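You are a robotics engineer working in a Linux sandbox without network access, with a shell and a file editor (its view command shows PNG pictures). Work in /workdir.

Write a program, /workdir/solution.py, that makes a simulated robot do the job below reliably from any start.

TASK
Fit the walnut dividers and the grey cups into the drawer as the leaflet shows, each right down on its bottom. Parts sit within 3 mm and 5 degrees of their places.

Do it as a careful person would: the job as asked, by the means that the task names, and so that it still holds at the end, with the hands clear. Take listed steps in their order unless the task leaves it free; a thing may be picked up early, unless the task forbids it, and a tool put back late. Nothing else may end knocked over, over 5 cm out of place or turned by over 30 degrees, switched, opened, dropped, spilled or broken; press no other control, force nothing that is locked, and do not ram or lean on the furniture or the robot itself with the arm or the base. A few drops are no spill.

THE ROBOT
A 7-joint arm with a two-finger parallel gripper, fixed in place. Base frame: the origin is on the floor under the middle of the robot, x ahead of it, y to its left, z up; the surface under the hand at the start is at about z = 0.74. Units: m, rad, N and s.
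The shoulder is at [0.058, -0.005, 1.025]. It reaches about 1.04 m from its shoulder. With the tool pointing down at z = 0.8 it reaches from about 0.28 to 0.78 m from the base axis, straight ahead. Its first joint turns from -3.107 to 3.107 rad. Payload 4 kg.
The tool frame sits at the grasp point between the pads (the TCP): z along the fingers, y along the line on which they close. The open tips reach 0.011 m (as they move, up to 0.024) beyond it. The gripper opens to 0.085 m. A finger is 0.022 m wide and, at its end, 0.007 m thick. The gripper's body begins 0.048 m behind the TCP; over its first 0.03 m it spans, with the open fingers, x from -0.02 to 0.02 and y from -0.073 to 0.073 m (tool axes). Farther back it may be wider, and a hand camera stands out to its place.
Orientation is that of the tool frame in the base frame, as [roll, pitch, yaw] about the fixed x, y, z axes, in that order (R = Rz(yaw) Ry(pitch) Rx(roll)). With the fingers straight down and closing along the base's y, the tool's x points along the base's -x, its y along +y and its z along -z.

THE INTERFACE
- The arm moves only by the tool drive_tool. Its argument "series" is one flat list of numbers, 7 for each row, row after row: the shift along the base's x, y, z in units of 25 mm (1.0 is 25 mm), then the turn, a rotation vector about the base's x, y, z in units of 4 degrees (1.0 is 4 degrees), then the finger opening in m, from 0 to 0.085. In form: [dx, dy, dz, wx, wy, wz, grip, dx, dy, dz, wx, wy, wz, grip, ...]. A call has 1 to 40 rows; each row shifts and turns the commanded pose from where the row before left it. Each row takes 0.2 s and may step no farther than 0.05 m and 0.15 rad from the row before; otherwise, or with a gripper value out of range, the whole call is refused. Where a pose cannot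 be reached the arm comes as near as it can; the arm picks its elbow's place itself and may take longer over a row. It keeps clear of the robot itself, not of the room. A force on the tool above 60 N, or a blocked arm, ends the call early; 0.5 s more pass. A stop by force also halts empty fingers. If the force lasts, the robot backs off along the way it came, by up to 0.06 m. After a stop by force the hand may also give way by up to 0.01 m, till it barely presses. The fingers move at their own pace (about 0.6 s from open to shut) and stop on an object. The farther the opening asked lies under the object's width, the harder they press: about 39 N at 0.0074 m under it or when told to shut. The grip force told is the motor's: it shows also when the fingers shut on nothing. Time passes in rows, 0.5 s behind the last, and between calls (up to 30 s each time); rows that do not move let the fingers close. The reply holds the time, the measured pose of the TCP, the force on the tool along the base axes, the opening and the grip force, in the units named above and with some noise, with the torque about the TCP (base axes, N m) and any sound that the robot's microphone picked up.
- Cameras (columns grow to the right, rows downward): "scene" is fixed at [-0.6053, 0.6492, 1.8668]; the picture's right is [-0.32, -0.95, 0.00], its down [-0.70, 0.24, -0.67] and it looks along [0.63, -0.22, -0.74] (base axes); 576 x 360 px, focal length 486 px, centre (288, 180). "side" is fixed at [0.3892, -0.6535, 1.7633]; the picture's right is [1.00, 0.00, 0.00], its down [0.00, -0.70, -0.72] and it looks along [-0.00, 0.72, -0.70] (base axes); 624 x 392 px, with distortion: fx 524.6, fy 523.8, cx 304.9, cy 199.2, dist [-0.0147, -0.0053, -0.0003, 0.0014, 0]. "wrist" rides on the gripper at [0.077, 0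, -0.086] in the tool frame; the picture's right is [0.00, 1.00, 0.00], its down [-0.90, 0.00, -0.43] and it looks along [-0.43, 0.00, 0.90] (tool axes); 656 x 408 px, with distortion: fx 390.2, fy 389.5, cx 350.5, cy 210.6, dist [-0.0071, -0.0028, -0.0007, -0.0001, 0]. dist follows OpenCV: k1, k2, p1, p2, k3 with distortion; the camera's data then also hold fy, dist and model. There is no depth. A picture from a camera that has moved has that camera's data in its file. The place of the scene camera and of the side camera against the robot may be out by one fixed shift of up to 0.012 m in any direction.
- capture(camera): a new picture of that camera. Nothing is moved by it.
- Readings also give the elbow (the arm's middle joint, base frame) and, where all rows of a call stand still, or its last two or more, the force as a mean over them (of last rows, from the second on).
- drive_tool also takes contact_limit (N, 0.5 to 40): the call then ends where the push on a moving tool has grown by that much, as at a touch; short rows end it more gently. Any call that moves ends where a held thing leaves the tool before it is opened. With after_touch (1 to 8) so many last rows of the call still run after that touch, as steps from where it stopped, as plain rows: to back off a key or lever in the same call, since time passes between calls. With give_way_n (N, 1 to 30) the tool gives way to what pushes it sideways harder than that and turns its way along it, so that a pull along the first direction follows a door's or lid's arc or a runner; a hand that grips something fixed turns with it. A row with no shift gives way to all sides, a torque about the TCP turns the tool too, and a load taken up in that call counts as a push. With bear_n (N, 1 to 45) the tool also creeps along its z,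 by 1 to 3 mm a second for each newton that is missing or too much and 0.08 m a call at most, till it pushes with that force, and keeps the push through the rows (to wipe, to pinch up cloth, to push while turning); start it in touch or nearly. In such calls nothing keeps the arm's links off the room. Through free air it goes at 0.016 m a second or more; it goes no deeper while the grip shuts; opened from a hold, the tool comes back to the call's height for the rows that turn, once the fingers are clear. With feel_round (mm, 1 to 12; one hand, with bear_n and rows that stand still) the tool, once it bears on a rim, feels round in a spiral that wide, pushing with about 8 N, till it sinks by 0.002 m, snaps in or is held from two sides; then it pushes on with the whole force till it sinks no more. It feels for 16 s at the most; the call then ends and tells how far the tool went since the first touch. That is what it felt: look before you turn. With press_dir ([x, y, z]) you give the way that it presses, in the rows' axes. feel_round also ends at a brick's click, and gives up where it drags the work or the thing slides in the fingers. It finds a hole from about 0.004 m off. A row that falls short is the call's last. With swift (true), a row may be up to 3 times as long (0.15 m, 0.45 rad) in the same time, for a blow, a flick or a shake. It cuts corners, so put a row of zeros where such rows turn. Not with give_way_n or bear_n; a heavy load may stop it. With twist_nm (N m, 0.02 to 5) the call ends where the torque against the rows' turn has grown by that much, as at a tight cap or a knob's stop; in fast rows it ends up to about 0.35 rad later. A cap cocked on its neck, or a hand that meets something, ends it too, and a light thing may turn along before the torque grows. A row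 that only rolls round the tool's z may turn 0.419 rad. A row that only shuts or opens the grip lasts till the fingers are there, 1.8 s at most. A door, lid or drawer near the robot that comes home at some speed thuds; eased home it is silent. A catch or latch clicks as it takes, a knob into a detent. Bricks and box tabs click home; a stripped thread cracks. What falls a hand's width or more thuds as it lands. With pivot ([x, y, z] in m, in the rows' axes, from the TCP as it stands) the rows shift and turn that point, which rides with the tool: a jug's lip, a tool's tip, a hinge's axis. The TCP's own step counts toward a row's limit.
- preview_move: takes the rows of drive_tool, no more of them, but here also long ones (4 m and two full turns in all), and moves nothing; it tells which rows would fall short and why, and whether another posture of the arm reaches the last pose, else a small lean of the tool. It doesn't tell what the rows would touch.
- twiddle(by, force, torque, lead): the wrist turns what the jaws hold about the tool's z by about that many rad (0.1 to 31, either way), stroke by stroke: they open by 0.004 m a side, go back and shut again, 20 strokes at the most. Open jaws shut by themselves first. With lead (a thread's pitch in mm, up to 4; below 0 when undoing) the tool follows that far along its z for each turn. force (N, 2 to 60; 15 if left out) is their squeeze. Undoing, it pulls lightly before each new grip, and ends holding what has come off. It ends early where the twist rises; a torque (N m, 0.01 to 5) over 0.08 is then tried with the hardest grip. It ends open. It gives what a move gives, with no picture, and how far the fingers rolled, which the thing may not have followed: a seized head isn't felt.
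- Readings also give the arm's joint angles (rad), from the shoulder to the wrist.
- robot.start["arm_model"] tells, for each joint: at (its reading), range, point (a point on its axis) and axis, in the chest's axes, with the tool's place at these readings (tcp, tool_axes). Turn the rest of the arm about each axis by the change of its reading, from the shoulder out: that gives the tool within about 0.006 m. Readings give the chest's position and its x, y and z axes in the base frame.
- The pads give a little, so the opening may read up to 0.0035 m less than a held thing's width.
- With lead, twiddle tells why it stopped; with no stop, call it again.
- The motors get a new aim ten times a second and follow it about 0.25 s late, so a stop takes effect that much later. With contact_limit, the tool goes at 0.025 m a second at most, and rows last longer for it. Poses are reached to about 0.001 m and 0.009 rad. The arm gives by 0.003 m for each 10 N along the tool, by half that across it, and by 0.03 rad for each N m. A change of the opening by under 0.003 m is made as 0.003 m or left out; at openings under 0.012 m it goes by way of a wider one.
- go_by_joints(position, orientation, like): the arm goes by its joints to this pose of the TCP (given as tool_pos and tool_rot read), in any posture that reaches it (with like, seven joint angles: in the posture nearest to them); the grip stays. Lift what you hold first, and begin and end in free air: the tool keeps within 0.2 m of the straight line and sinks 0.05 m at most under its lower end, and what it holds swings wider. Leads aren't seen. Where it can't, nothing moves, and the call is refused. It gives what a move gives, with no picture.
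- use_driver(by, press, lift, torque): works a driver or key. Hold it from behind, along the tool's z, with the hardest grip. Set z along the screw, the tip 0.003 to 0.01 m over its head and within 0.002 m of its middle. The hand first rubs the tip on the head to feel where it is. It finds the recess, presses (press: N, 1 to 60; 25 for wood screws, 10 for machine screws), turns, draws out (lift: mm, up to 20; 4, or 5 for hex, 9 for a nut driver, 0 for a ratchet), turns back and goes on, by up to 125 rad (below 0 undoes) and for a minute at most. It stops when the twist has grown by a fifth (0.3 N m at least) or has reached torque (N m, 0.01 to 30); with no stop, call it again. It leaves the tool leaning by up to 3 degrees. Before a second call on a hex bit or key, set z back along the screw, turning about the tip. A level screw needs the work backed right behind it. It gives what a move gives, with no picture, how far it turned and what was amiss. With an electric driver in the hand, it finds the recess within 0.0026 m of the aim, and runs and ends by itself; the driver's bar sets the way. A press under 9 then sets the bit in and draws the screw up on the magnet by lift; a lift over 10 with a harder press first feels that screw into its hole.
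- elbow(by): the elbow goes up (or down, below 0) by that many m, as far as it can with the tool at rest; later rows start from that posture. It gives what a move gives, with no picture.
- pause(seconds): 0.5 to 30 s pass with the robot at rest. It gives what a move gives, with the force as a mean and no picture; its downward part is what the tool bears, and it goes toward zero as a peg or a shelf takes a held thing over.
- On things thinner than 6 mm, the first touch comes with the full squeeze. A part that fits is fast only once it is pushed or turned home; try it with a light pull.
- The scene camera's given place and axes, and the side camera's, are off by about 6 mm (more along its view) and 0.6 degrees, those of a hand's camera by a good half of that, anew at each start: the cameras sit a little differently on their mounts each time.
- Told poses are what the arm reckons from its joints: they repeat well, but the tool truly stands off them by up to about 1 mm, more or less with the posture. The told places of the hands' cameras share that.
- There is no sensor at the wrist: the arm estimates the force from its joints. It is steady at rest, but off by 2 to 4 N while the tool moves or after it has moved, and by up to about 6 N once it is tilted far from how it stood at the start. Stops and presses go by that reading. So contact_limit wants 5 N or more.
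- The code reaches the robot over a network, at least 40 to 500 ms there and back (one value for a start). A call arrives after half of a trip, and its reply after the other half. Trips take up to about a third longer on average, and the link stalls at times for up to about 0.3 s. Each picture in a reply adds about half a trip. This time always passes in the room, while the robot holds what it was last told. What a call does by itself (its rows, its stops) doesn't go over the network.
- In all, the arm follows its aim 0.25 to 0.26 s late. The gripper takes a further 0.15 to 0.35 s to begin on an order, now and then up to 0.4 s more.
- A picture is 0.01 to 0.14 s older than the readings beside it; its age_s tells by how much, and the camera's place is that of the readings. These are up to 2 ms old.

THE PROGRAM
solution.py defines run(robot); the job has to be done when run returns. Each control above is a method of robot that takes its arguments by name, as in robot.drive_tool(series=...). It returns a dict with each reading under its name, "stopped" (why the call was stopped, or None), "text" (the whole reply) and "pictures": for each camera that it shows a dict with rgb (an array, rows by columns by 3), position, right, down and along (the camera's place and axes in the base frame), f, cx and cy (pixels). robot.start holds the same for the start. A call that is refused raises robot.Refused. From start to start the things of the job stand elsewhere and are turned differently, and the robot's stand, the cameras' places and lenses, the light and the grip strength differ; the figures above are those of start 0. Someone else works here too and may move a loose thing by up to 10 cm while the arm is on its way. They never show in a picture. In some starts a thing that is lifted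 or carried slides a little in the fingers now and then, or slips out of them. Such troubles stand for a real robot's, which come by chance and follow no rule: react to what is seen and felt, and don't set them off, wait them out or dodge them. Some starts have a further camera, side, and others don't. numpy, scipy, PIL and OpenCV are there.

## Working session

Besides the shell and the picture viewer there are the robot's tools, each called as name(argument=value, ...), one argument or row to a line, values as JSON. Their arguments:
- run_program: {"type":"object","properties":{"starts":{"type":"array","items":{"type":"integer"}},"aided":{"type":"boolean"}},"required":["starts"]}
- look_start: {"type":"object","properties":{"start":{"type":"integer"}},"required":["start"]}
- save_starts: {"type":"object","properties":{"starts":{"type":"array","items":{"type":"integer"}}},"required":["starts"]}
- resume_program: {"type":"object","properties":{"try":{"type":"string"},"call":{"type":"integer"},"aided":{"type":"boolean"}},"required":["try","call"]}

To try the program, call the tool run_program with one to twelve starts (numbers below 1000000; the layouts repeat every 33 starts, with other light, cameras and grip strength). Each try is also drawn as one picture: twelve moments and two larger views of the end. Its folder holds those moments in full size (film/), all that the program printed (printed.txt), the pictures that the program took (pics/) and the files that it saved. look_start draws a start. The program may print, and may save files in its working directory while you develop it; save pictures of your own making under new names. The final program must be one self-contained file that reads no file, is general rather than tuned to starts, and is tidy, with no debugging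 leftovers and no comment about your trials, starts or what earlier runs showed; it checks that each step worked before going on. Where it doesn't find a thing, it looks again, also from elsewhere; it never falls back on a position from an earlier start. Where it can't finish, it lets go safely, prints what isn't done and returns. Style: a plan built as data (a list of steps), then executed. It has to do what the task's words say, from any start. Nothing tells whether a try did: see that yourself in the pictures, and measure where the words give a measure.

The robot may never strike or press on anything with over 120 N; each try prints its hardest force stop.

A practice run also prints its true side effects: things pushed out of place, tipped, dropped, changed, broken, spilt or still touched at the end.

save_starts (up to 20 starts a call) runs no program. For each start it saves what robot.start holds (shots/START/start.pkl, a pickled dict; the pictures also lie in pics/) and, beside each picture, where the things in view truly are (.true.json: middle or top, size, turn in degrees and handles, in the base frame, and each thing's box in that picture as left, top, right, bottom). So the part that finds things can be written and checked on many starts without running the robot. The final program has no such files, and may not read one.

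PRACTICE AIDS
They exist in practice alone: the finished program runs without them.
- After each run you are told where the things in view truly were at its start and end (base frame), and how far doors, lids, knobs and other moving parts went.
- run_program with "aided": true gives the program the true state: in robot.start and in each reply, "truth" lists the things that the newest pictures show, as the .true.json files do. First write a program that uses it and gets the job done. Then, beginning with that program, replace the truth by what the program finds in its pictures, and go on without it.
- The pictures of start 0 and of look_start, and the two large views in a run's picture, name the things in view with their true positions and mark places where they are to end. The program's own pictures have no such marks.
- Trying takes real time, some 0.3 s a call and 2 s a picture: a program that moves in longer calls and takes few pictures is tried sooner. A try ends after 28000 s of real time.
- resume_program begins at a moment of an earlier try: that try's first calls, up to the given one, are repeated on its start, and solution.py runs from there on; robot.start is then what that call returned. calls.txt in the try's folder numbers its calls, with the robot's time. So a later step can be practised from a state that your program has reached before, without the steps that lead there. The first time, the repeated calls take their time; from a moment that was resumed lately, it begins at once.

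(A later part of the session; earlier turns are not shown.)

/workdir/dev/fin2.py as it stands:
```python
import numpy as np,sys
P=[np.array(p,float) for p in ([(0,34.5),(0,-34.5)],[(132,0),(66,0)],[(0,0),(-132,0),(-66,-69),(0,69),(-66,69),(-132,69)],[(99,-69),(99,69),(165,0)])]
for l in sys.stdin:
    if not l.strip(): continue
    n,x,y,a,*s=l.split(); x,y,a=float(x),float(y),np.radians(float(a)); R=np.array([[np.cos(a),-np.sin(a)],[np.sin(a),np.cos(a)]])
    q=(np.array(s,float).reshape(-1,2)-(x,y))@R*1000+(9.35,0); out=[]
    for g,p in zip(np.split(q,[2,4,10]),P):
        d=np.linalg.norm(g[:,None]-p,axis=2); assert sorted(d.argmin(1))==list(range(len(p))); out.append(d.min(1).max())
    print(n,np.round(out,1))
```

run_program(
  starts=[720,721,722,723,724,725,726,727,728,729,730,731],
  aided=false,
)

```text
start 720: the program ran to its end; ended at 592 s after 312 calls; force stops 0; side effects: none; picture: runs/065_start720/film.png
truly, at the start (base frame, m): long divider middle [0.45, 0.433, 0.77], turned -45.0 degrees; long divider middle [0.478, 0.462, 0.77], turned -45.0 degrees; notched crossbar middle [0.151, 0.687, 0.77], turned -40.0 degrees; notched crossbar middle [0.183, 0.659, 0.77], turned -40.0 degrees; short divider middle [0.428, 0.122, 0.77], turned -64.0 degrees; short divider middle [0.447, 0.082, 0.77], turned -64.0 degrees; short divider middle [0.467, 0.041, 0.77], turned -64.0 degrees; short divider middle [0.572, 0.225, 0.77], turned -65.0 degrees; short divider middle [0.592, 0.184, 0.77], turned -65.0 degrees; short divider middle [0.611, 0.144, 0.77], turned -65.0 degrees; square cup middle [-0.024, 0.559, 0.769], turned 16.0 degrees; square cup middle [-0.088, 0.683, 0.769], turned 145.0 degrees; square cup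 middle [0.042, 0.699, 0.769], turned -23.0 degrees; grooved drawer middle [0.297, 0.361, 0.786], turned -45.0 degrees; long slotted block middle [0.464, 0.447, 0.751], turned 45.0 degrees; narrow slotted block middle [0.167, 0.673, 0.751], turned -40.0 degrees
truly, at the end (base frame, m): long divider middle [0.315, 0.392, 0.771], turned -45.0 degrees; long divider middle [0.266, 0.344, 0.771], turned -45.0 degrees; notched crossbar middle [0.337, 0.321, 0.771], turned -45.0 degrees; notched crossbar middle [0.383, 0.274, 0.771], turned -45.0 degrees; short divider middle [0.246, 0.51, 0.771], turned -45.0 degrees; short divider middle [0.29, 0.368, 0.771], turned -45.0 degrees; short divider middle [0.197, 0.461, 0.771], turned -45.0 degrees; short divider middle [0.194, 0.366, 0.771], turned -45.0 degrees; short divider middle [0.339, 0.417, 0.771], turned -44.0 degrees; short divider middle [0.292, 0.464, 0.771], turned -45.0 degrees; square cup middle [0.312, 0.249, 0.778], turned -45.0 degrees; square cup middle [0.408, 0.252, 0.778], turned -46.0 degrees; square cup middle [0.409, 0.348, 0.778], turned -45.0 degrees; grooved drawer middle [0.297, 0.361, 0.786], turned -45.0 degrees; wide slotted block middle [0.447, 0.082, 0.751], turned -64.0 degrees; wide slotted block middle [0.591, 0.185, 0.751], turned -64.0 degrees

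start 721: the program ran to its end; ended at 572 s after 310 calls; force stops 0; side effects: none; picture: runs/065_start721/film.png
truly, at the start (base frame, m): long divider middle [0.5, 0.496, 0.77], turned -56.0 degrees; long divider middle [0.533, 0.519, 0.77], turned -56.0 degrees; notched crossbar middle [0.169, 0.616, 0.77], turned -43.0 degrees; notched crossbar middle [0.2, 0.587, 0.77], turned -43.0 degrees; short divider middle [0.582, 0.115, 0.77], turned -47.0 degrees; short divider middle [0.613, 0.082, 0.77], turned -47.0 degrees; short divider middle [0.643, 0.049, 0.77], turned -47.0 degrees; short divider middle [0.717, 0.302, 0.77], turned -73.0 degrees; short divider middle [0.73, 0.259, 0.77], turned -73.0 degrees; short divider middle [0.743, 0.216, 0.77], turned -73.0 degrees; square cup middle [0.012, 0.553, 0.769], turned -93.0 degrees; square cup middle [0.071, 0.67, 0.769], turned -25.0 degrees; square cup middle [0.226, 0.81, 0.769], turned 178.0 degrees; grooved drawer middle [0.367, 0.361, 0.786], turned -45.0 degrees; wide slotted block middle [0.613, 0.082, 0.751], turned -47.0 degrees
truly, at the end (base frame, m): long divider middle [0.385, 0.393, 0.771], turned -45.0 degrees; long divider middle [0.336, 0.344, 0.771], turned -45.0 degrees; notched crossbar middle [0.408, 0.322, 0.771], turned -45.0 degrees; notched crossbar middle [0.454, 0.275, 0.771], turned -45.0 degrees; short divider middle [0.361, 0.368, 0.771], turned -45.0 degrees; short divider middle [0.267, 0.462, 0.771], turned -45.0 degrees; short divider middle [0.265, 0.366, 0.771], turned -45.0 degrees; short divider middle [0.316, 0.51, 0.771], turned -45.0 degrees; short divider middle [0.363, 0.464, 0.771], turned -45.0 degrees; short divider middle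 [0.41, 0.417, 0.771], turned -45.0 degrees; square cup middle [0.381, 0.25, 0.778], turned -135.0 degrees; square cup middle [0.48, 0.348, 0.778], turned -45.0 degrees; square cup middle [0.477, 0.252, 0.778], turned 46.0 degrees; grooved drawer middle [0.367, 0.361, 0.786], turned -45.0 degrees; wide slotted block middle [0.612, 0.083, 0.751], turned -47.0 degrees; wide slotted block middle [0.73, 0.259, 0.751], turned -73.0 degrees

start 722: the program ran to its end; ended at 676 s after 313 calls; force stops 0; side effects: none; picture: runs/065_start722/film.png
truly, at the start (base frame, m): long divider middle [0.681, 0.109, 0.77], turned -86.0 degrees; long divider middle [0.721, 0.112, 0.77], turned -86.0 degrees; notched crossbar middle [0.459, 0.496, 0.77], turned -95.0 degrees; notched crossbar middle [0.455, 0.454, 0.77], turned -95.0 degrees; short divider middle [0.476, -0.106, 0.77], turned -118.0 degrees; short divider middle [0.455, -0.146, 0.77], turned -118.0 degrees; short divider middle [0.433, -0.185, 0.77], turned -118.0 degrees; short divider middle [0.606, -0.124, 0.77], turned -92.0 degrees; short divider middle [0.605, -0.169, 0.77], turned -92.0 degrees; short divider middle [0.603, -0.214, 0.77], turned -92.0 degrees; square cup middle [0.436, 0.626, 0.769], turned 125.0 degrees; square cup middle [0.537, 0.635, 0.769], turned -76.0 degrees; square cup middle [0.626, 0.667, 0.769], turned -7.0 degrees; grooved drawer middle [0.515, 0.195, 0.786], turned -90.0 degrees; long slotted block middle [0.701, 0.111, 0.751], turned 4.0 degrees; narrow slotted block middle [0.457, 0.475, 0.751], turned -95.0 degrees
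truly, at the end (base frame, m): long divider middle [0.55, 0.205, 0.771], turned -90.0 degrees; long divider middle [0.481, 0.205, 0.771], turned -90.0 degrees; notched crossbar middle [0.515, 0.139, 0.771], turned -90.0 degrees; notched crossbar middle [0.515, 0.073, 0.771], turned -90.0 degrees; short divider middle [0.446, 0.271, 0.771], turned -90.0 degrees; short divider middle [0.515, 0.337, 0.771], turned -90.0 degrees; short divider middle [0.515, 0.205, 0.771], turned -90.0 degrees; short divider middle [0.585, 0.205, 0.771], turned -90.0 degrees; short divider middle [0.585, 0.271, 0.771], turned -90.0 degrees; short divider middle [0.584, 0.337, 0.771], turned -90.0 degrees; square cup middle [0.447, 0.105, 0.778], turned 90.0 degrees; square cup middle [0.584, 0.106, 0.778], turned -90.0 degrees; square cup middle [0.514, 0.04, 0.778], turned 180.0 degrees; grooved drawer middle [0.515, 0.195, 0.786], turned -90.0 degrees; wide slotted block middle [0.455, -0.146, 0.751], turned -118.0 degrees; long slotted block middle [0.7, 0.111, 0.751], turned 4.0 degrees

start 723: the program ran to its end; ended at 712 s after 342 calls; force stops 0; side effects: none; picture: runs/065_start723/film.png
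truly, at the start (base frame, m): long divider middle [0.486, 0.512, 0.77], turned -44.0 degrees; long divider middle [0.514, 0.541, 0.77], turned -44.0 degrees; notched crossbar middle [0.165, 0.682, 0.77], turned -19.0 degrees; notched crossbar middle [0.205, 0.668, 0.77], turned -19.0 degrees; short divider middle [0.433, 0.114, 0.77], turned -38.0 degrees; short divider middle [0.469, 0.086, 0.77], turned -38.0 degrees; short divider middle [0.504, 0.058, 0.77], turned -38.0 degrees; short divider middle [0.547, 0.249, 0.77], turned -45.0 degrees; short divider middle [0.579, 0.218, 0.77], turned -45.0 degrees; short divider middle [0.611, 0.186, 0.77], turned -45.0 degrees; square cup middle [0.026, 0.509, 0.769], turned -49.0 degrees; square cup middle [-0.021, 0.708, 0.769], turned -44.0 degrees; square cup middle [0.031, 0.772, 0.769], turned -129.0 degrees; grooved drawer middle [0.332, 0.396, 0.786], turned -45.0 degrees; narrow slotted block middle [0.185, 0.675, 0.751], turned -19.0 degrees
truly, at the end (base frame, m): long divider middle [0.35, 0.428, 0.771], turned -45.0 degrees; long divider middle [0.301, 0.379, 0.771], turned -45.0 degrees; notched crossbar middle [0.372, 0.357, 0.771], turned -45.0 degrees; notched crossbar middle [0.419, 0.31, 0.771], turned -45.0 degrees; short divider middle [0.326, 0.404, 0.771], turned -45.0 degrees; short divider middle [0.232, 0.497, 0.771], turned -45.0 degrees; short divider middle [0.23, 0.402, 0.771], turned -45.0 degrees; short divider middle [0.28, 0.546, 0.771], turned -45.0 degrees; short divider middle [0.374, 0.452, 0.771], turned -45.0 degrees; short divider middle [0.327, 0.499, 0.771], turned -45.0 degrees; square cup middle [0.347, 0.285, 0.778], turned -135.0 degrees; square cup middle [0.444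, 0.381, 0.778], turned -135.0 degrees; square cup middle [0.442, 0.285, 0.778], turned 135.0 degrees; grooved drawer middle [0.332, 0.396, 0.786], turned -45.0 degrees; wide slotted block middle [0.578, 0.218, 0.751], turned -45.0 degrees; wide slotted block middle [0.468, 0.086, 0.751], turned -38.0 degrees
Setback with a short divider of panel 5: the short divider did not come up: stopped in row 8: the held thing left the tool; the commanded pose is now the measured one.

start 724: the program ran to its end; ended at 771 s after 405 calls; force stops 0; side effects: none; picture: runs/065_start724/film.png
truly, at the start (base frame, m): long divider middle [0.612, -0.141, 0.77], turned -94.0 degrees; long divider middle [0.652, -0.144, 0.77], turned -94.0 degrees; notched crossbar middle [0.525, 0.228, 0.77], turned -85.0 degrees; notched crossbar middle [0.529, 0.186, 0.77], turned -85.0 degrees; short divider middle [0.378, -0.364, 0.77], turned -77.0 degrees; short divider middle [0.388, -0.408, 0.77], turned -77.0 degrees; short divider middle [0.399, -0.452, 0.77], turned -77.0 degrees; short divider middle [0.573, -0.399, 0.77], turned -88.0 degrees; short divider middle [0.575, -0.443, 0.77], turned -88.0 degrees; short divider middle [0.576, -0.488, 0.77], turned -88.0 degrees; square cup middle [0.324, 0.205, 0.769], turned 11.0 degrees; square cup middle [0.372, 0.345, 0.769], turned 163.0 degrees; square cup middle [0.56, 0.352, 0.769], turned 80.0 degrees; wide slotted block middle [0.388, -0.408, 0.751], turned -77.0 degrees; grooved drawer middle [0.415, -0.105, 0.786], turned -90.0 degrees; wide slotted block middle [0.575, -0.443, 0.751], turned -88.0 degrees
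truly, at the end (base frame, m): long divider middle [0.45, -0.095, 0.771], turned -90.0 degrees; long divider middle [0.38, -0.095, 0.771], turned -90.0 degrees; notched crossbar middle [0.415, -0.161, 0.771], turned -90.0 degrees; notched crossbar middle [0.415, -0.227, 0.771], turned -90.0 degrees; short divider middle [0.484, 0.037, 0.771], turned -90.0 degrees; short divider middle [0.415, -0.095, 0.771], turned -90.0 degrees; short divider middle [0.415, 0.037, 0.771], turned -90.0 degrees; short divider middle [0.346, -0.029, 0.771], turned -90.0 degrees; short divider middle [0.484, -0.095, 0.771], turned -90.0 degrees; short divider middle [0.485, -0.029, 0.771], turned -90.0 degrees; square cup middle [0.347, -0.194, 0.778], turned 0.0 degrees; square cup middle [0.483, -0.192, 0.778], turned 90.0 degrees; square cup middle [0.414, -0.261, 0.778], turned 0.0 degrees; grooved drawer middle [0.415, -0.104, 0.786], turned -90.0 degrees; wide slotted block middle [0.388, -0.407, 0.751], turned -77.0 degrees; wide slotted block middle [0.575, -0.442, 0.751], turned -88.0 degrees
Setback with a short divider of panel 5: the arm was stopped on its way: stopped in row 13: the held thing left the tool; the commanded pose is now the measured one.
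Setback with a short divider of panel 5: the arm was stopped on its way: stopped in row 1: the held thing left the tool; the commanded pose is now the measured one.

start 725: the program ran to its end; ended at 580 s after 311 calls; force stops 0; side effects: none; picture: runs/065_start725/film.png
truly, at the start (base frame, m): long divider middle [0.555, 0.481, 0.77], turned -37.0 degrees; long divider middle [0.579, 0.513, 0.77], turned -37.0 degrees; notched crossbar middle [0.166, 0.648, 0.77], turned -55.0 degrees; notched crossbar middle [0.19, 0.613, 0.77], turned -55.0 degrees; short divider middle [0.567, 0.112, 0.77], turned -21.0 degrees; short divider middle [0.609, 0.096, 0.77], turned -21.0 degrees; short divider middle [0.651, 0.079, 0.77], turned -21.0 degrees; short divider middle [0.659, 0.204, 0.77], turned -35.0 degrees; short divider middle [0.696, 0.178, 0.77], turned -35.0 degrees; short divider middle [0.733, 0.152, 0.77], turned -35.0 degrees; square cup middle [0.024, 0.659, 0.769], turned 132.0 degrees; square cup middle [0.081, 0.818, 0.769], turned 133.0 degrees; square cup middle [0.169, 0.768, 0.769], turned -138.0 degrees; wide slotted block middle [0.609, 0.096, 0.751], turned -21.0 degrees; grooved drawer middle [0.403, 0.396, 0.786], turned -45.0 degrees; wide slotted block middle [0.696, 0.178, 0.751], turned -35.0 degrees
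truly, at the end (base frame, m): long divider middle [0.42, 0.428, 0.771], turned -45.0 degrees; long divider middle [0.371, 0.379, 0.771], turned -45.0 degrees; notched crossbar middle [0.442, 0.357, 0.771], turned -45.0 degrees; notched crossbar middle [0.489, 0.31, 0.771], turned -45.0 degrees; short divider middle [0.396, 0.404, 0.771], turned -45.0 degrees; short divider middle [0.302, 0.497, 0.771], turned -45.0 degrees; short divider middle [0.445, 0.452, 0.771], turned -45.0 degrees; short divider middle [0.3, 0.401, 0.771], turned -45.0 degrees; short divider middle [0.398, 0.499, 0.771], turned -45.0 degrees; short divider middle [0.351, 0.546, 0.771], turned -45.0 degrees; square cup middle [0.417, 0.284, 0.778], turned 45.0 degrees; square cup middle [0.513, 0.288, 0.778], turned -44.0 degrees; square cup middle [0.515, 0.382, 0.778], turned -135.0 degrees; grooved drawer middle [0.403, 0.397, 0.786], turned -45.0 degrees; wide slotted block middle [0.608, 0.096, 0.751], turned -20.0 degrees; wide slotted block middle [0.696, 0.178, 0.751], turned -35.0 degrees

start 726: the program ran to its end; ended at 592 s after 313 calls; force stops 0; side effects: none; picture: runs/065_start726/film.png
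truly, at the start (base frame, m): long divider middle [0.473, 0.458, 0.77], turned -38.0 degrees; long divider middle [0.498, 0.489, 0.77], turned -38.0 degrees; notched crossbar middle [0.043, 0.52, 0.77], turned -34.0 degrees; notched crossbar middle [0.078, 0.496, 0.77], turned -34.0 degrees; short divider middle [0.496, 0.107, 0.77], turned -56.0 degrees; short divider middle [0.522, 0.069, 0.77], turned -56.0 degrees; short divider middle [0.547, 0.032, 0.77], turned -56.0 degrees; short divider middle [0.6, 0.194, 0.77], turned -68.0 degrees; short divider middle [0.617, 0.153, 0.77], turned -68.0 degrees; short divider middle [0.634, 0.111, 0.77], turned -68.0 degrees; square cup middle [-0.043, 0.569, 0.769], turned -103.0 degrees; square cup middle [0.044, 0.709, 0.769], turned -135.0 degrees; square cup middle [0.204, 0.655, 0.769], turned -78.0 degrees; wide slotted block middle [0.522, 0.069, 0.751], turned -56.0 degrees; wide slotted block middle [0.617, 0.153, 0.751], turned -68.0 degrees; grooved drawer middle [0.332, 0.326, 0.786], turned -45.0 degrees
truly, at the end (base frame, m): long divider middle [0.35, 0.357, 0.771], turned -45.0 degrees; long divider middle [0.301, 0.308, 0.771], turned -45.0 degrees; notched crossbar middle [0.372, 0.286, 0.771], turned -45.0 degrees; notched crossbar middle [0.419, 0.239, 0.771], turned -45.0 degrees; short divider middle [0.325, 0.332, 0.771], turned -45.0 degrees; short divider middle [0.232, 0.426, 0.771], turned -45.0 degrees; short divider middle [0.23, 0.33, 0.771], turned -45.0 degrees; short divider middle [0.374, 0.382, 0.771], turned -45.0 degrees; short divider middle [0.328, 0.428, 0.771], turned -45.0 degrees; short divider middle [0.281, 0.475, 0.771], turned -45.0 degrees; square cup middle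 [0.346, 0.214, 0.778], turned -135.0 degrees; square cup middle [0.443, 0.216, 0.778], turned 45.0 degrees; square cup middle [0.445, 0.312, 0.778], turned -135.0 degrees; grooved drawer middle [0.332, 0.326, 0.786], turned -45.0 degrees; wide slotted block middle [0.521, 0.07, 0.751], turned -56.0 degrees; wide slotted block middle [0.617, 0.152, 0.751], turned -67.0 degrees

start 727: the program ran to its end; ended at 555 s after 300 calls; force stops 0; side effects: none; picture: runs/065_start727/film.png
truly, at the start (base frame, m): long divider middle [0.545, 0.438, 0.77], turned -48.0 degrees; long divider middle [0.575, 0.465, 0.77], turned -48.0 degrees; notched crossbar middle [0.289, 0.614, 0.77], turned -51.0 degrees; notched crossbar middle [0.316, 0.582, 0.77], turned -51.0 degrees; short divider middle [0.564, 0.004, 0.77], turned -13.0 degrees; short divider middle [0.608, -0.006, 0.77], turned -13.0 degrees; short divider middle [0.652, -0.016, 0.77], turned -13.0 degrees; short divider middle [0.744, 0.154, 0.77], turned -52.0 degrees; short divider middle [0.772, 0.119, 0.77], turned -52.0 degrees; short divider middle [0.8, 0.083, 0.77], turned -52.0 degrees; square cup middle [0.131, 0.425, 0.769], turned 113.0 degrees; square cup middle [0.152, 0.647, 0.769], turned 11.0 degrees; square cup middle [0.237, 0.767, 0.769], turned 114.0 degrees; grooved drawer middle [0.438, 0.29, 0.786], turned -45.0 degrees; wide slotted block middle [0.608, -0.006, 0.751], turned -13.0 degrees
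truly, at the end (base frame, m): long divider middle [0.455, 0.321, 0.771], turned -45.0 degrees; long divider middle [0.407, 0.273, 0.771], turned -45.0 degrees; notched crossbar middle [0.478, 0.25, 0.771], turned -45.0 degrees; notched crossbar middle [0.524, 0.204, 0.771], turned -45.0 degrees; short divider middle [0.431, 0.297, 0.771], turned -45.0 degrees; short divider middle [0.338, 0.39, 0.771], turned -45.0 degrees; short divider middle [0.48, 0.345, 0.771], turned -45.0 degrees; short divider middle [0.336, 0.295, 0.771], turned -45.0 degrees; short divider middle [0.434, 0.392, 0.771], turned -45.0 degrees; short divider middle [0.386, 0.439, 0.771], turned -45.0 degrees; square cup middle [0.453, 0.178, 0.778], turned 46.0 degrees; square cup middle [0.552, 0.276, 0.778], turned -45.0 degrees; square cup middle [0.548, 0.18, 0.778], turned -45.0 degrees; grooved drawer middle [0.438, 0.29, 0.786], turned -45.0 degrees; wide slotted block middle [0.607, -0.006, 0.751], turned -13.0 degrees; wide slotted block middle [0.772, 0.119, 0.751], turned -52.0 degrees

start 728: the program ran to its end; ended at 1001 s after 504 calls; force stops 0; side effects: none; picture: runs/065_start728/film.png
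truly, at the start (base frame, m): long divider middle [0.649, -0.095, 0.77], turned -100.0 degrees; long divider middle [0.689, -0.103, 0.77], turned -100.0 degrees; notched crossbar middle [0.464, 0.165, 0.77], turned -72.0 degrees; notched crossbar middle [0.477, 0.125, 0.77], turned -72.0 degrees; short divider middle [0.376, -0.426, 0.77], turned -105.0 degrees; short divider middle [0.364, -0.469, 0.77], turned -105.0 degrees; short divider middle [0.353, -0.513, 0.77], turned -105.0 degrees; short divider middle [0.655, -0.424, 0.77], turned -81.0 degrees; short divider middle [0.663, -0.469, 0.77], turned -81.0 degrees; short divider middle [0.67, -0.513, 0.77], turned -81.0 degrees; square cup middle [0.404, 0.379, 0.769], turned 91.0 degrees; square cup middle [0.505, 0.257, 0.769], turned 79.0 degrees; square cup middle [0.734, 0.229, 0.769], turned -63.0 degrees; narrow slotted block middle [0.47, 0.145, 0.751], turned -72.0 degrees; grooved drawer middle [0.465, -0.155, 0.786], turned -90.0 degrees; long slotted block middle [0.669, -0.099, 0.751], turned -10.0 degrees
truly, at the end (base frame, m): long divider middle [0.499, -0.145, 0.771], turned -90.0 degrees; long divider middle [0.431, -0.145, 0.771], turned -90.0 degrees; notched crossbar middle [0.465, -0.211, 0.771], turned -90.0 degrees; notched crossbar middle [0.465, -0.277, 0.771], turned -90.0 degrees; short divider middle [0.465, -0.145, 0.771], turned -90.0 degrees; short divider middle [0.465, -0.013, 0.771], turned -90.0 degrees; short divider middle [0.395, -0.079, 0.771], turned -90.0 degrees; short divider middle [0.534, -0.145, 0.771], turned -90.0 degrees; short divider middle [0.533, -0.079, 0.771], turned -90.0 degrees; short divider middle [0.535, -0.013, 0.771], turned -90.0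 degrees; square cup middle [0.533, -0.245, 0.778], turned 0.0 degrees; square cup middle [0.395, -0.245, 0.778], turned 91.0 degrees; square cup middle [0.465, -0.311, 0.778], turned 180.0 degrees; grooved drawer middle [0.465, -0.155, 0.786], turned -90.0 degrees; wide slotted block middle [0.364, -0.469, 0.751], turned -104.0 degrees; wide slotted block middle [0.663, -0.467, 0.751], turned -80.0 degrees
Setback with a short divider of panel 5: the short divider does not go in.
Setback with a short divider of panel 5: the short divider does not go in.
Setback with a short divider of panel 5: the short divider has moved in the fingers.
Setback with a short divider of panel 5: the short divider does not go in.
Setback with a short divider of panel 5: the short divider does not go in.

start 729: the program ran to its end; ended at 615 s after 310 calls; force stops 0; side effects: none; picture: runs/065_start729/film.png
truly, at the start (base frame, m): long divider middle [0.394, 0.583, 0.77], turned -35.0 degrees; long divider middle [0.416, 0.616, 0.77], turned -35.0 degrees; notched crossbar middle [0.083, 0.649, 0.77], turned -51.0 degrees; notched crossbar middle [0.109, 0.616, 0.77], turned -51.0 degrees; short divider middle [0.414, 0.174, 0.77], turned -6.0 degrees; short divider middle [0.459, 0.17, 0.77], turned -6.0 degrees; short divider middle [0.504, 0.165, 0.77], turned -6.0 degrees; short divider middle [0.643, 0.348, 0.77], turned -63.0 degrees; short divider middle [0.663, 0.308, 0.77], turned -63.0 degrees; short divider middle [0.683, 0.268, 0.77], turned -63.0 degrees; square cup middle [-0.012, 0.671, 0.769], turned -47.0 degrees; square cup middle [0.051, 0.729, 0.769], turned -61.0 degrees; square cup middle [0.193, 0.829, 0.769], turned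 81.0 degrees; narrow slotted block middle [0.096, 0.633, 0.751], turned -51.0 degrees; grooved drawer middle [0.296, 0.432, 0.786], turned -45.0 degrees
truly, at the end (base frame, m): long divider middle [0.314, 0.463, 0.771], turned -45.0 degrees; long divider middle [0.265, 0.414, 0.771], turned -45.0 degrees; notched crossbar middle [0.336, 0.392, 0.771], turned -45.0 degrees; notched crossbar middle [0.383, 0.345, 0.771], turned -45.0 degrees; short divider middle [0.289, 0.438, 0.771], turned -45.0 degrees; short divider middle [0.196, 0.531, 0.771], turned -45.0 degrees; short divider middle [0.194, 0.436, 0.771], turned -45.0 degrees; short divider middle [0.245, 0.581, 0.771], turned -45.0 degrees; short divider middle [0.339, 0.488, 0.771], turned -45.0 degrees; short divider middle [0.291, 0.534, 0.771], turned -45.0 degrees; square cup middle [0.312, 0.32, 0.778], turned -135.0 degrees; square cup middle [0.409, 0.418, 0.778], turned -135.0 degrees; square cup middle [0.406, 0.323, 0.778], turned -45.0 degrees; grooved drawer middle [0.296, 0.432, 0.786], turned -45.0 degrees; wide slotted block middle [0.457, 0.17, 0.751], turned -5.0 degrees; wide slotted block middle [0.664, 0.309, 0.751], turned -63.0 degrees

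start 730: the program ran to its end; ended at 586 s after 310 calls; force stops 0; side effects: none; picture: runs/065_start730/film.png
truly, at the start (base frame, m): long divider middle [0.601, 0.073, 0.77], turned -95.0 degrees; long divider middle [0.641, 0.07, 0.77], turned -95.0 degrees; notched crossbar middle [0.475, 0.348, 0.77], turned -96.0 degrees; notched crossbar middle [0.47, 0.307, 0.77], turned -96.0 degrees; short divider middle [0.381, -0.248, 0.77], turned -98.0 degrees; short divider middle [0.374, -0.293, 0.77], turned -98.0 degrees; short divider middle [0.368, -0.337, 0.77], turned -98.0 degrees; short divider middle [0.534, -0.246, 0.77], turned -125.0 degrees; short divider middle [0.508, -0.283, 0.77], turned -125.0 degrees; short divider middle [0.482, -0.32, 0.77], turned -125.0 degrees; square cup middle [0.29, 0.34, 0.769], turned 12.0 degrees; square cup middle [0.475, 0.419, 0.769], turned 97.0 degrees; square cup middle [0.683, 0.335, 0.769], turned 71.0 degrees; wide slotted block middle [0.508, -0.283, 0.751], turned -125.0 degrees; wide slotted block middle [0.374, -0.293, 0.751], turned -98.0 degrees; grooved drawer middle [0.415, 0.045, 0.786], turned -90.0 degrees
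truly, at the end (base frame, m): long divider middle [0.45, 0.055, 0.771], turned -90.0 degrees; long divider middle [0.381, 0.055, 0.771], turned -90.0 degrees; notched crossbar middle [0.415, -0.011, 0.771], turned -90.0 degrees; notched crossbar middle [0.415, -0.077, 0.771], turned -90.0 degrees; short divider middle [0.415, 0.055, 0.771], turned -90.0 degrees; short divider middle [0.415, 0.187, 0.771], turned -90.0 degrees; short divider middle [0.484, 0.187, 0.771], turned -90.0 degrees; short divider middle [0.484, 0.121, 0.771], turned -90.0 degrees; short divider middle [0.484, 0.055, 0.771], turned -90.0 degrees; short divider middle [0.346, 0.121, 0.771], turned -90.0 degrees; square cup middle [0.346, -0.043, 0.778], turned 0.0 degrees; square cup middle [0.485, -0.044, 0.778], turned 90.0 degrees; square cup middle [0.416, -0.11, 0.778], turned -88.0 degrees; grooved drawer middle [0.415, 0.045, 0.786], turned -90.0 degrees; wide slotted block middle [0.374, -0.292, 0.751], turned -97.0 degrees; wide slotted block middle [0.508, -0.284, 0.751], turned -125.0 degrees

start 731: the program ran to its end; ended at 582 s after 304 calls; force stops 0; side effects: none; picture: runs/065_start731/film.png
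truly, at the start (base frame, m): long divider middle [0.431, -0.471, 0.77], turned -139.0 degrees; long divider middle [0.458, -0.502, 0.77], turned -139.0 degrees; notched crossbar middle [0.626, -0.115, 0.77], turned -144.0 degrees; notched crossbar middle [0.592, -0.14, 0.77], turned -144.0 degrees; short divider middle [0.089, -0.406, 0.77], turned -108.0 degrees; short divider middle [0.075, -0.449, 0.77], turned -108.0 degrees; short divider middle [0.061, -0.492, 0.77], turned -108.0 degrees; short divider middle [0.206, -0.606, 0.77], turned -136.0 degrees; short divider middle [0.174, -0.637, 0.77], turned -136.0 degrees; short divider middle [0.141, -0.669, 0.77], turned -136.0 degrees; square cup middle [0.497, 0.014, 0.769], turned -31.0 degrees; square cup middle [0.618, 0.034, 0.769], turned -172.0 degrees; square cup middle [0.774, -0.149, 0.769], turned -163.0 degrees; wide slotted block middle [0.075, -0.449, 0.751], turned -108.0 degrees; wide slotted block middle [0.174, -0.637, 0.751], turned -136.0 degrees; grooved drawer middle [0.361, -0.297, 0.786], turned -135.0 degrees
truly, at the end (base frame, m): long divider middle [0.392, -0.314, 0.771], turned -135.0 degrees; long divider middle [0.344, -0.266, 0.771], turned -135.0 degrees; notched crossbar middle [0.322, -0.337, 0.771], turned -135.0 degrees; notched crossbar middle [0.275, -0.383, 0.771], turned -135.0 degrees; short divider middle [0.368, -0.29, 0.771], turned -135.0 degrees; short divider middle [0.462, -0.197, 0.771], turned -135.0 degrees; short divider middle [0.366, -0.194, 0.771], turned -135.0 degrees; short divider middle [0.417, -0.339, 0.771], turned -135.0 degrees; short divider middle [0.463, -0.292, 0.771], turned -135.0 degrees; short divider middle [0.51, -0.246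, 0.771], turned -135.0 degrees; square cup middle [0.249, -0.312, 0.778], turned -45.0 degrees; square cup middle [0.347, -0.408, 0.778], turned 135.0 degrees; square cup middle [0.251, -0.406, 0.778], turned 45.0 degrees; grooved drawer middle [0.361, -0.297, 0.786], turned -135.0 degrees; wide slotted block middle [0.075, -0.448, 0.751], turned -108.0 degrees; long slotted block middle [0.444, -0.486, 0.751], turned -49.0 degrees
```

```bash
cd /workdir; cat dev/seq.py dev/fs.py; head -c 900 runs/064_start700/calls.txt; echo; ls runs/064_start700/pics | wc -l; ls runs/064_start700/pics | head
```

```text
import sys,glob,json,os
import numpy as np
for d in sorted(glob.glob('/workdir/runs/%s*'%sys.argv[1])):
    calls=[l.split() for l in open(d+'/calls.txt')]
    pics=sorted(f for f in glob.glob(d+'/pics/*.json') if not os.path.basename(f).startswith('000'))
    k=0; n=0; out=[]
    for c in calls:
        if c[-1]=='capture':
            j=json.load(open(pics[k])); k+=1
            out.append((k,n,j['position'][2],int(c[0]))); n=0
        else: n+=1
    # runs of high pictures
    s=''; i=0
    print('==',d.split('/')[-1])
    print(' '.join('%d%s'%(n,'H' if z>1.1 else '') +('[p%d]'%k if k%10==0 else '') for k,n,z,c in out[15:]))
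# usage: fs.py NAME COLS RUN start:pic ...  (pictures of a clean run, counted from 1)
import cv2,numpy as np,glob,sys,os
name,cols,run=sys.argv[1],int(sys.argv[2]),sys.argv[3]; w=1200//cols; ims=[]
for a in sys.argv[4:]:
    s,p=map(int,a.split(':'))
    f=sorted(f for f in glob.glob('/workdir/runs/%s_start%d/pics/*.png'%(run,s)) if not os.path.basename(f).startswith('000'))[p-1]
    im=cv2.resize(cv2.imread(f),(w,int(w*408/656)),interpolation=cv2.INTER_AREA)
    cv2.putText(im,a,(4,16),0,0.55,(0,255,255),2); ims.append(im)
while len(ims)%cols: ims.append(ims[0]*0)
cv2.imwrite('/workdir/v/%s.png'%name,np.vstack([np.hstack(ims[i:i+cols]) for i in range(0,len(ims),cols)]))
1 0.1 s capture
2 2.9 s drive_tool
3 6.1 s go_by_joints
4 12.0 s drive_tool
5 12.2 s capture
6 15.0 s drive_tool
7 16.8 s go_by_joints
8 19.2 s drive_tool
9 19.4 s capture
10 23.6 s drive_tool
11 23.8 s capture
12 28.1 s drive_tool
13 28.3 s capture
14 32.5 s drive_tool
15 32.7 s capture
16 34.9 s drive_tool
17 36.7 s go_by_joints
18 40.4 s drive_tool
19 40.6 s capture
20 42.2 s drive_tool
21 44.2 s go_by_joints
22 46.3 s drive_tool
23 46.5 s capture
24 49.4 s drive_tool
25 49.6 s capture
26 51.8 s drive_tool
27 52.0 s capture
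28 54.7 s drive_tool
29 54.9 s capture
30 57.7 s drive_tool
31 58.0 s capture
32 60.5 s drive_tool
33 60.7 s capture
34 63.4 s drive_tool
35 63.6 s capture
36 66.0 s drive_tool
37 66.2 s capture
38 79.0 s drive_tool
39 79.2 s capture
40 81.5 s drive_tool
41 81.7 s capture
42 84.8 s drive_tool
43 87.1 s drive_tool
44 88.8 s drive_tool
45 91.1 s drive_tool
46 93.7 s 
152
000_scene.json
000_scene.png
000_side.json
000_side.png
000_wrist.json
000_wrist.png
001_scene.json
001_scene.png
007_wrist.json
007_wrist.png
```

```bash
cd /workdir/dev; python3 fin2.py <<E
720 0.297 0.361 -45 0.315 0.392 0.266 0.344 0.337 0.321 0.383 0.274 0.246 0.51 0.29 0.368 0.197 0.461 0.194 0.366 0.339 0.417 0.292 0.464 0.312 0.249 0.408 0.252 0.409 0.348
721 0.367 0.361 -45 0.385 0.393 0.336 0.344 0.408 0.322 0.454 0.275 0.361 0.368 0.267 0.462 0.265 0.366 0.316 0.51 0.363 0.464 0.41 0.417 0.381 0.25 0.48 0.348 0.477 0.252
722 0.515 0.195 -90 0.55 0.205 0.481 0.205 0.515 0.139 0.515 0.073 0.446 0.271 0.515 0.337 0.515 0.205 0.585 0.205 0.585 0.271 0.584 0.337 0.447 0.105 0.584 0.106 0.514 0.04
723 0.332 0.396 -45 0.35 0.428 0.301 0.379 0.372 0.357 0.419 0.31 0.326 0.404 0.232 0.497 0.23 0.402 0.28 0.546 0.374 0.452 0.327 0.499 0.347 0.285 0.444 0.381 0.442 0.285
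724 0.415 -0.104 -90 0.45 -0.095 0.38 -0.095 0.415 -0.161 0.415 -0.227 0.484 0.037 0.415 -0.095 0.415 0.037 0.346 -0.029 0.484 -0.095 0.485 -0.029 0.347 -0.194 0.483 -0.192 0.414 -0.261
725 0.403 0.397 -45 0.42 0.428 0.371 0.379 0.442 0.357 0.489 0.31 0.396 0.404 0.302 0.497 0.445 0.452 0.3 0.401 0.398 0.499 0.351 0.546 0.417 0.284 0.513 0.288 0.515 0.382
726 0.332 0.326 -45 0.35 0.357 0.301 0.308 0.372 0.286 0.419 0.239 0.325 0.332 0.232 0.426 0.23 0.33 0.374 0.382 0.328 0.428 0.281 0.475 0.346 0.214 0.443 0.216 0.445 0.312
727 0.438 0.29 -45 0.455 0.321 0.407 0.273 0.478 0.25 0.524 0.204 0.431 0.297 0.338 0.39 0.48 0.345 0.336 0.295 0.434 0.392 0.386 0.439 0.453 0.178 0.552 0.276 0.548 0.18
728 0.465 -0.155 -90 0.499 -0.145 0.431 -0.145 0.465 -0.211 0.465 -0.277 0.465 -0.145 0.465 -0.013 0.395 -0.079 0.534 -0.145 0.533 -0.079 0.535 -0.013 0.533 -0.245 0.395 -0.245 0.465 -0.311
729 0.296 0.432 -45 0.314 0.463 0.265 0.414 0.336 0.392 0.383 0.345 0.289 0.438 0.196 0.531 0.194 0.436 0.245 0.581 0.339 0.488 0.291 0.534 0.312 0.32 0.409 0.418 0.406 0.323
730 0.415 0.045 -90 0.45 0.055 0.381 0.055 0.415 -0.011 0.415 -0.077 0.415 0.055 0.415 0.187 0.484 0.187 0.484 0.121 0.484 0.055 0.346 0.121 0.346 -0.043 0.485 -0.044 0.416 -0.11
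731 0.361 -0.297 -135 0.392 -0.314 0.344 -0.266 0.322 -0.337 0.275 -0.383 0.368 -0.29 0.462 -0.197 0.366 -0.194 0.417 -0.339 0.463 -0.292 0.51 -0.246 0.249 -0.312 0.347 -0.408 0.251 -0.406
E
python3 seq.py 065_start728; python3 seq.py 064_start700; cat rec.py build.py xreplay.py
```

```text
720 [0.8 0.8 1.1 1.6]
721 [1.  1.4 1.1 1.8]
722 [0.8 0.7 1.2 1.2]
723 [1.  1.1 1.5 1.2]
724 [0.6 0.4 1.1 1.9]
725 [1.  1.1 1.1 1.1]
726 [0.2 0.4 0.7 1. ]
727 [0.8 1.  0.9 1.9]
728 [0.8 0.7 1.2 1.1]
729 [0.2 0.4 1.  1.4]
730 [0.8 0.7 0.7 1.7]
731 [0.8 1.1 1.1 1.3]
== 065_start728
1H 1 5 5 7H[p20] 1 5 3 7 1 5 3 1 7 3[p30] 5 3 1 7 5 3 7 5 3 7[p40] 5 3 1 7 5 3 1 7 5 3[p50] 1 2 6H 1 5 3 4 2 3 3[p60] 2 6H 1 5 3 2 6H 1 5 3[p70] 4 2 3 3 3 3 3 3 3 8H[p80] 1 5 3 4 2 3 3 3 3 3[p90] 3 3 8H 1 5 3 1 7 5 3[p100] 1 7 5 3 1 7 5 3 1 7[p110] 5 3 1
== 064_start700
1H 1 5 7 7H[p20] 1 5 3 9 3 5 4 1 7 1[p30] 5 3 1 7 5 3 7 5 3 7[p40] 5 3 1 7 5 3 1 7 5 3[p50] 1 7 5 3 1 2 6H 1 5 3[p60] 1 7 5 3 1 7 5 3 1 7[p70] 5 3 1


# ---- development only
import pickle as _pk, os as _os, time as _time, traceback as _tb
np.set_printoptions(precision=2, suppress=True, linewidth=220)
_log = open("log.txt", "w"); _rec = []; _pics = [0]
def note(*a):
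    print("#%d p%d" % (len(_rec), _pics[0]), *[round(float(x), 2) if isinstance(x, (float, np.floating)) else x for x in a], file=_log, flush=True)
class _Recorder:
    def __init__(s, r): s.r = r; s.start = r.start; s.Refused = r.Refused
    def __getattr__(s, n):
        def call(**k):
            rep = getattr(s.r, n)(**k); keep = dict(rep)
            if rep.get("pictures"):
                _pics[0] += 1
                keep["pictures"] = {c: {**p, "rgb": cv2.imencode(".png", np.asarray(p["rgb"], np.uint8))[1]} for c, p in rep["pictures"].items()}
            _rec.append((n, k, keep))
            if rep.get("stopped") or "sound" in rep["text"] or "hear" in rep["text"]: note("  !!", n, (rep["stopped"] or "").split(";")[0][:90], [l for l in rep["text"].split("\n") if "sound" in l or "hear" in l])
            return rep
        return call
_run = run
def run(robot):
    t = _time.time()
    try: _run(_Recorder(robot))
    except BaseException as e: note("CRASH", repr(e), _tb.format_exc().split("\n")[-4:-2]); print(_tb.format_exc())
    finally:
        note("real", _time.time() - t, "cpu", _time.process_time())
        _pk.dump((robot.start, _rec), open("rec.pkl", "wb"))
_marks = []
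def mark(job):
    st = {k: v for k, v in job.__dict__.items() if k not in ("robot", "arm", "filled", "parts", "blocks", "first_blocks", "done", "load", "fallen", "doubted", "leaflet")}
    st["leaflet_at"] = [T for _, T in job.leaflet]
    st["parts"] = [tuple(p) for p in job.parts]; st["blocks"] = [tuple(p) for p in job.blocks]; st["first_blocks"] = [tuple(p) for p in job.first_blocks]; st["done"] = len(job.done); st["fallen"] = job.fallen and tuple(job.fallen)
    _marks.append((_base[0] + len(_rec), st, {k: v for k, v in job.arm.__dict__.items() if k != "robot"}))
    _pk.dump(_marks, open("marks.pkl", "wb")); note("MARK", _base[1] + len(_marks) - 1, "call", _marks[-1][0], "t", _rec and [r[2]["t"] for r in _rec if "t" in r[2]][-1])
_base = [0, 0]

def true_part(T, m=(0, 0, 0.022)):
    tr = _rec[-1][2].get("truth")
    if not tr: return ""
    c = carry(T, m); t = min(tr, key=lambda t: norm(c - t["centre"]) + ("block" in t["name"] or "drawer" in t["name"]))
    return "TRUE %s d=%s tilt %s z %s" % (t["name"][:5], (carry(inv(T), t["centre"]) - m).round(4) * 1000, "%s/%.0f" % (t["tilt"], np.degrees(np.arccos(np.clip(T[2, 2], -1, 1)))), np.array(t["foot_top_z"]) * 1000 - 740)
import sys,glob
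src=''.join(open(f).read() for f in sorted(glob.glob('/workdir/src/p[0-9]_*.py')))
open('/workdir/dev/sol.py','w').write(src)
if len(sys.argv)>1:
    extra=''.join(open('/workdir/dev/'+f).read() for f in sys.argv[1:] if f!='final')
    open('/workdir/solution.py','w').write(src+extra)

# ---- development only: feeds the recorded replies of the first calls, then goes live
import glob as _g
_cases = {"039_start228": 77, "039_start229": 76, "039_start201": 80, "042_start13": 0}
class _Hybrid:
    def __init__(s, r):
        s.r, s.Refused, s.i = r, r.Refused, 0
        name, s.n = open("/workdir/dev/case.txt").read().split() if _os.path.exists("/workdir/dev/case.txt") else (None, 0)
        s.n = int(s.n); s.start, s.rec = _pk.load(open("/workdir/runs/%s/rec.pkl" % name, "rb")); s.rec = s.rec[:s.n]
    def __getattr__(s, n):
        def call(**k):
            if s.i >= s.n: return getattr(s.r, n)(**k)
            name, old, rep = s.rec[s.i]; s.i += 1; rep = dict(rep); assert name == n, (s.i, name, n)
            if n == "drive_tool" and (len(old["series"]) != len(k["series"]) or abs(np.array(old["series"]) - k["series"]).max() > 0.01): note("differs", s.i)
            if rep.get("pictures"): rep["pictures"] = {c: {**p, "rgb": cv2.imdecode(p["rgb"], 1)} for c, p in rep["pictures"].items()}
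            return rep
        return call
PLAN = PLAN[:2]
Job.wanted = lambda self, kind: {"long divider": 2 - len(self.done), "crossbar": 2, "short divider": 6, "cup": 3}[kind]
_run2 = run
def run(robot): _run2(_Hybrid(robot))
```

```bash
cd /workdir; sed -n 1040,1177p solution.py
```

```text
    def stoop(tool):
        """The cost of the tool's lean. The wrist keeps clear of the robot, and of what lies beyond the work area."""
        wrist = carry(tool, WRIST)
        x, y, _ = carry(inv(drawer), wrist)
        allowed = norm((wrist - SHOULDER)[:2]) > 0.27 and abs(x) < 0.63 and y < 0.3 and tool[2, 2] < -0.3
        return 2 + 2 * tool[2, 2] + 20 * max(0, azimuth(pose(*wrist)) - 85 * DEG) ** 2 if allowed else np.inf

    for cost, taken, grip in [*loose_grips(part, bodies), *scoops]:
        cost += stoop(taken.pose @ grip)
        for extra, goal in goals:
            if abs((goal @ grip)[2, 1]) < 0.1 and cost + stoop(goal @ grip) < np.inf:
                yield Grasp(cost + extra + stoop(goal @ grip), taken, grip, goal)


def strain(tool):
    """The cost of a pose to the arm. It may lean a little to make up for a lack of reach."""
    short = max(0, stretch(raised(tool, 20 * MM)) - 0.724)
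    if short > 25 * MM or stretch(tool) < 0.3:
        return np.inf
    bend, spin = wrist_angles(tool)
    turn = max(abs(spin), abs(roll(tool)))
    if bend > 110 * DEG or turn > 165 * DEG:
        return np.inf
    return short / MM * 3 * DEG + 0.03 * turn + 5 * max(0, turn - 150 * DEG)


def choose_grasp(grasps, bodies):
    """The easiest of the grasps that have reach and room at both ends of the way, or None."""
    options = []
    for grasp in grasps:
        taking, leaving = grasp.part.pose @ grasp.grip, raised(grasp.goal @ grasp.grip, grasp.spare)
        cost = grasp.cost + strain(taking) + strain(leaving) + 0.2 * stretch(taking)
        if cost < np.inf:
            options.append((cost, grasp, taking, leaving))
    for _, grasp, taking, leaving in sorted(options, key=lambda option: option[0]):
        (wide, _, free), width = jaws(grasp.part, grasp.grip), width_of(grasp.part.kind, grasp.grip)
        others = apart_from(bodies, grasp.part)
        if has_room(leaving, (free, width), others, 1.5 * MM) and has_room(taking, [wide], others):
            return grasp
    return None


def fingertips_on(solid, T, bodies):
    """The poses in which the shut hand has room to press on the middle of a body, the steepest first."""
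    tools = [pose(yaw=yaw_of(T) + turn) @ pitched(tilt) @ FINGERS_DOWN
             for turn, tilt in lattice((0, 90, 180, 270), np.arange(-40, 41, 10)) * DEG]
    tools = [pose(*solid.surface(T, tool[:3, 2])) @ tool @ pose(z=-tip_reach(0) - 11 * MM * abs(tool[2, 0]))
             for tool in tools]
    tools = [tool for tool in tools if has_room(tool, [0], bodies)]
    return sorted(tools, key=lambda tool: strain(tool) + 20 * tool[2, 2])


def free_to_shift(tools, shifts, bodies):
    """The first of the poses from which the shut hand can make these shifts, or None."""
    return next((tool for tool in tools if all(
        strain(T) < np.inf and has_room(T, [0], bodies) for T in (pose(*shift) @ tool for shift in shifts))), None)


def choose_drag(part, bodies, blocks):
    """The tool's pose and its shifts that draw a divider to where the fingers have room round it, or None.

    An empty block in the way is shoved ahead by the divider, which then comes back a little.
    """
    solid, firm = KINDS[part.kind].solid, apart_from(bodies, part)
    tools, middle = fingertips_on(solid, part.pose, firm + blocks), carry(part.pose, solid.middle)
    core = carry(raised(part.pose, 3 * MM), np.clip(solid.rim, *(solid.bounds + (3 * MM, -3 * MM)).T))
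    core = np.array([middle] + [point for point in core if gap(point[None], firm) > MM])
    level = max(TABLE_Z, carry(part.pose, solid.rim)[:, 2].min()) + solid.size[1] / 2
    flat = pose(*middle[:2], level, yaw_of(part.pose)) @ rolled(np.pi / 2) @ pose(*-solid.middle)
    outline, face = carry(raised(flat, 2 * MM), solid.rim), part.pose[:3, 1] * np.sign(part.pose[2, 1])

    def free_run(points, way, others):
        return next((s for s in np.arange(4, 160, 4) * MM if gap(points + s * way, others) == 0), 0.16)

    options = []
    for turn in np.arange(0, 360, 22.5) * DEG:
        way = pose(yaw=yaw_of(flat) + turn)[:3, 0]
        if tools and way @ face < 0.75:             # the fingers cannot pull a steep face toward themselves
            runs = [free_run(outline, way, [block]) if way @ (block[1][:3, 3] - middle) > 0 else 1 for block in blocks]
            distances = np.arange(8 * MM, free_run(core, way, firm) - 4 * MM, 8 * MM)
            for distance, beyond in lattice(distances, (0, 17 * MM)):
                shoves = np.maximum(0, distance + beyond + 3 * MM - np.array(runs))
                options.append((distance + beyond + 4 * sum(shoves), way, distance, beyond, shoves))
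    for _, way, distance, beyond, shoves in sorted(options, key=lambda option: option[0])[:300]:
        after = firm + [(block, pose(*s * way) @ T) for (block, T), s in zip(blocks, shoves)]
        moved = part._replace(pose=pose(*(distance - 3 * MM) * way) @ flat)
        if any(strain(moved.pose @ grip) < np.inf for _, _, grip in loose_grips(moved, after, [0])):
            shifts = [0 * way, (distance + beyond + 5 * MM) * way] + [(distance - 4 * MM) * way] * int(beyond > 0)
            tool = free_to_shift(tools, shifts, firm)
            if tool is not None:
                return tool, shifts
    return None


# ------------------------------------------------------------------------ a part in the hand

class Load:
    """A part in the fingers. It may slide down in them, and it swivels easily about their tips."""

    SLIDES = (0.3, 1.5, 8, 0.1, 0.3, 0.4), [pose(z=-depth * MM) for depth in (0, 4, 8, 12, 16)]
    SHIFTS = (8, 1.5, 0.5, 0.1, 0.3, 0.4), [pose(along * MM) for along in (0, -4, 4, -8, 8, -12, 12)]
    SWIVELS = (0.3, 1, 0.3, 0.1, 8, 0.4), [pitched(angle * DEG) for angle in (0, -4, 4, -8, 8)]

    def __init__(self, grasp, held, home):
        self.grasp, self.home, self.kind = grasp, home, grasp.part.kind
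        self.solid = KINDS[self.kind].solid
        self.half = self.solid.bounds[0, 1]
        self.held = self.seen = held        # in the tool frame: as reckoned, and as the last picture had it
        self.slid = 0.0

    def tips(self):
        return pose(*carry(inv(self.seen), (0, 0, 0.02)))

    def moved(self, T, change):
        return T @ about(self.tips(), change)

    def compare(self, view, motions, others=()):
        """Which of these motions since the last picture fits this one best: its match, and its shift and turn."""
        (doubt, starts), guess, pivot = motions, view.tool @ self.seen, self.tips()
        fits = [fit([view], self.solid, guess, doubt, others, (7, 5, 3, 2, 2), self.moved(guess, start), pivot)
                for start in starts]
        found = max(fits, key=lambda f: f.match + 0.05 * (f is fits[0]))
        return found.match, untwist(inv(guess @ pivot) @ found.pose @ pivot)

    def slide(self, depth):
        self.slid += depth
        self.held = self.held @ pose(z=-depth)

    def check(self, view):
        """Takes in a slide or a grasp off centre. Tells how far beside the middle of the fingers the part appears."""
        (match, change), (rival, shift) = (self.compare(view, m) for m in (self.SLIDES, self.SHIFTS))
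        along = shift[0] * (rival > match + 0.1)
        if along:
            self.held, self.seen, self.home = (T @ pose(along) for T in (self.held, self.seen, self.home))
            match, change = self.compare(view, self.SLIDES)
        if match < 0.75 * KINDS[self.kind].match or change[2] > 4 * MM or abs(along) > 6 * MM:
            raise Trouble(f"the {self.kind} does not sit in the fingers as it was taken")
        self.held = self.moved(self.held, pose(yaw=change[5]))
```

```bash
cd /workdir/dev; python3 fs.py a 3 065 728:53 728:54 728:55 728:56 728:57 728:58 728:59 728:60 728:61 728:62 728:63 728:64 728:65 728:66 728:67
```

```text
(no output)
```

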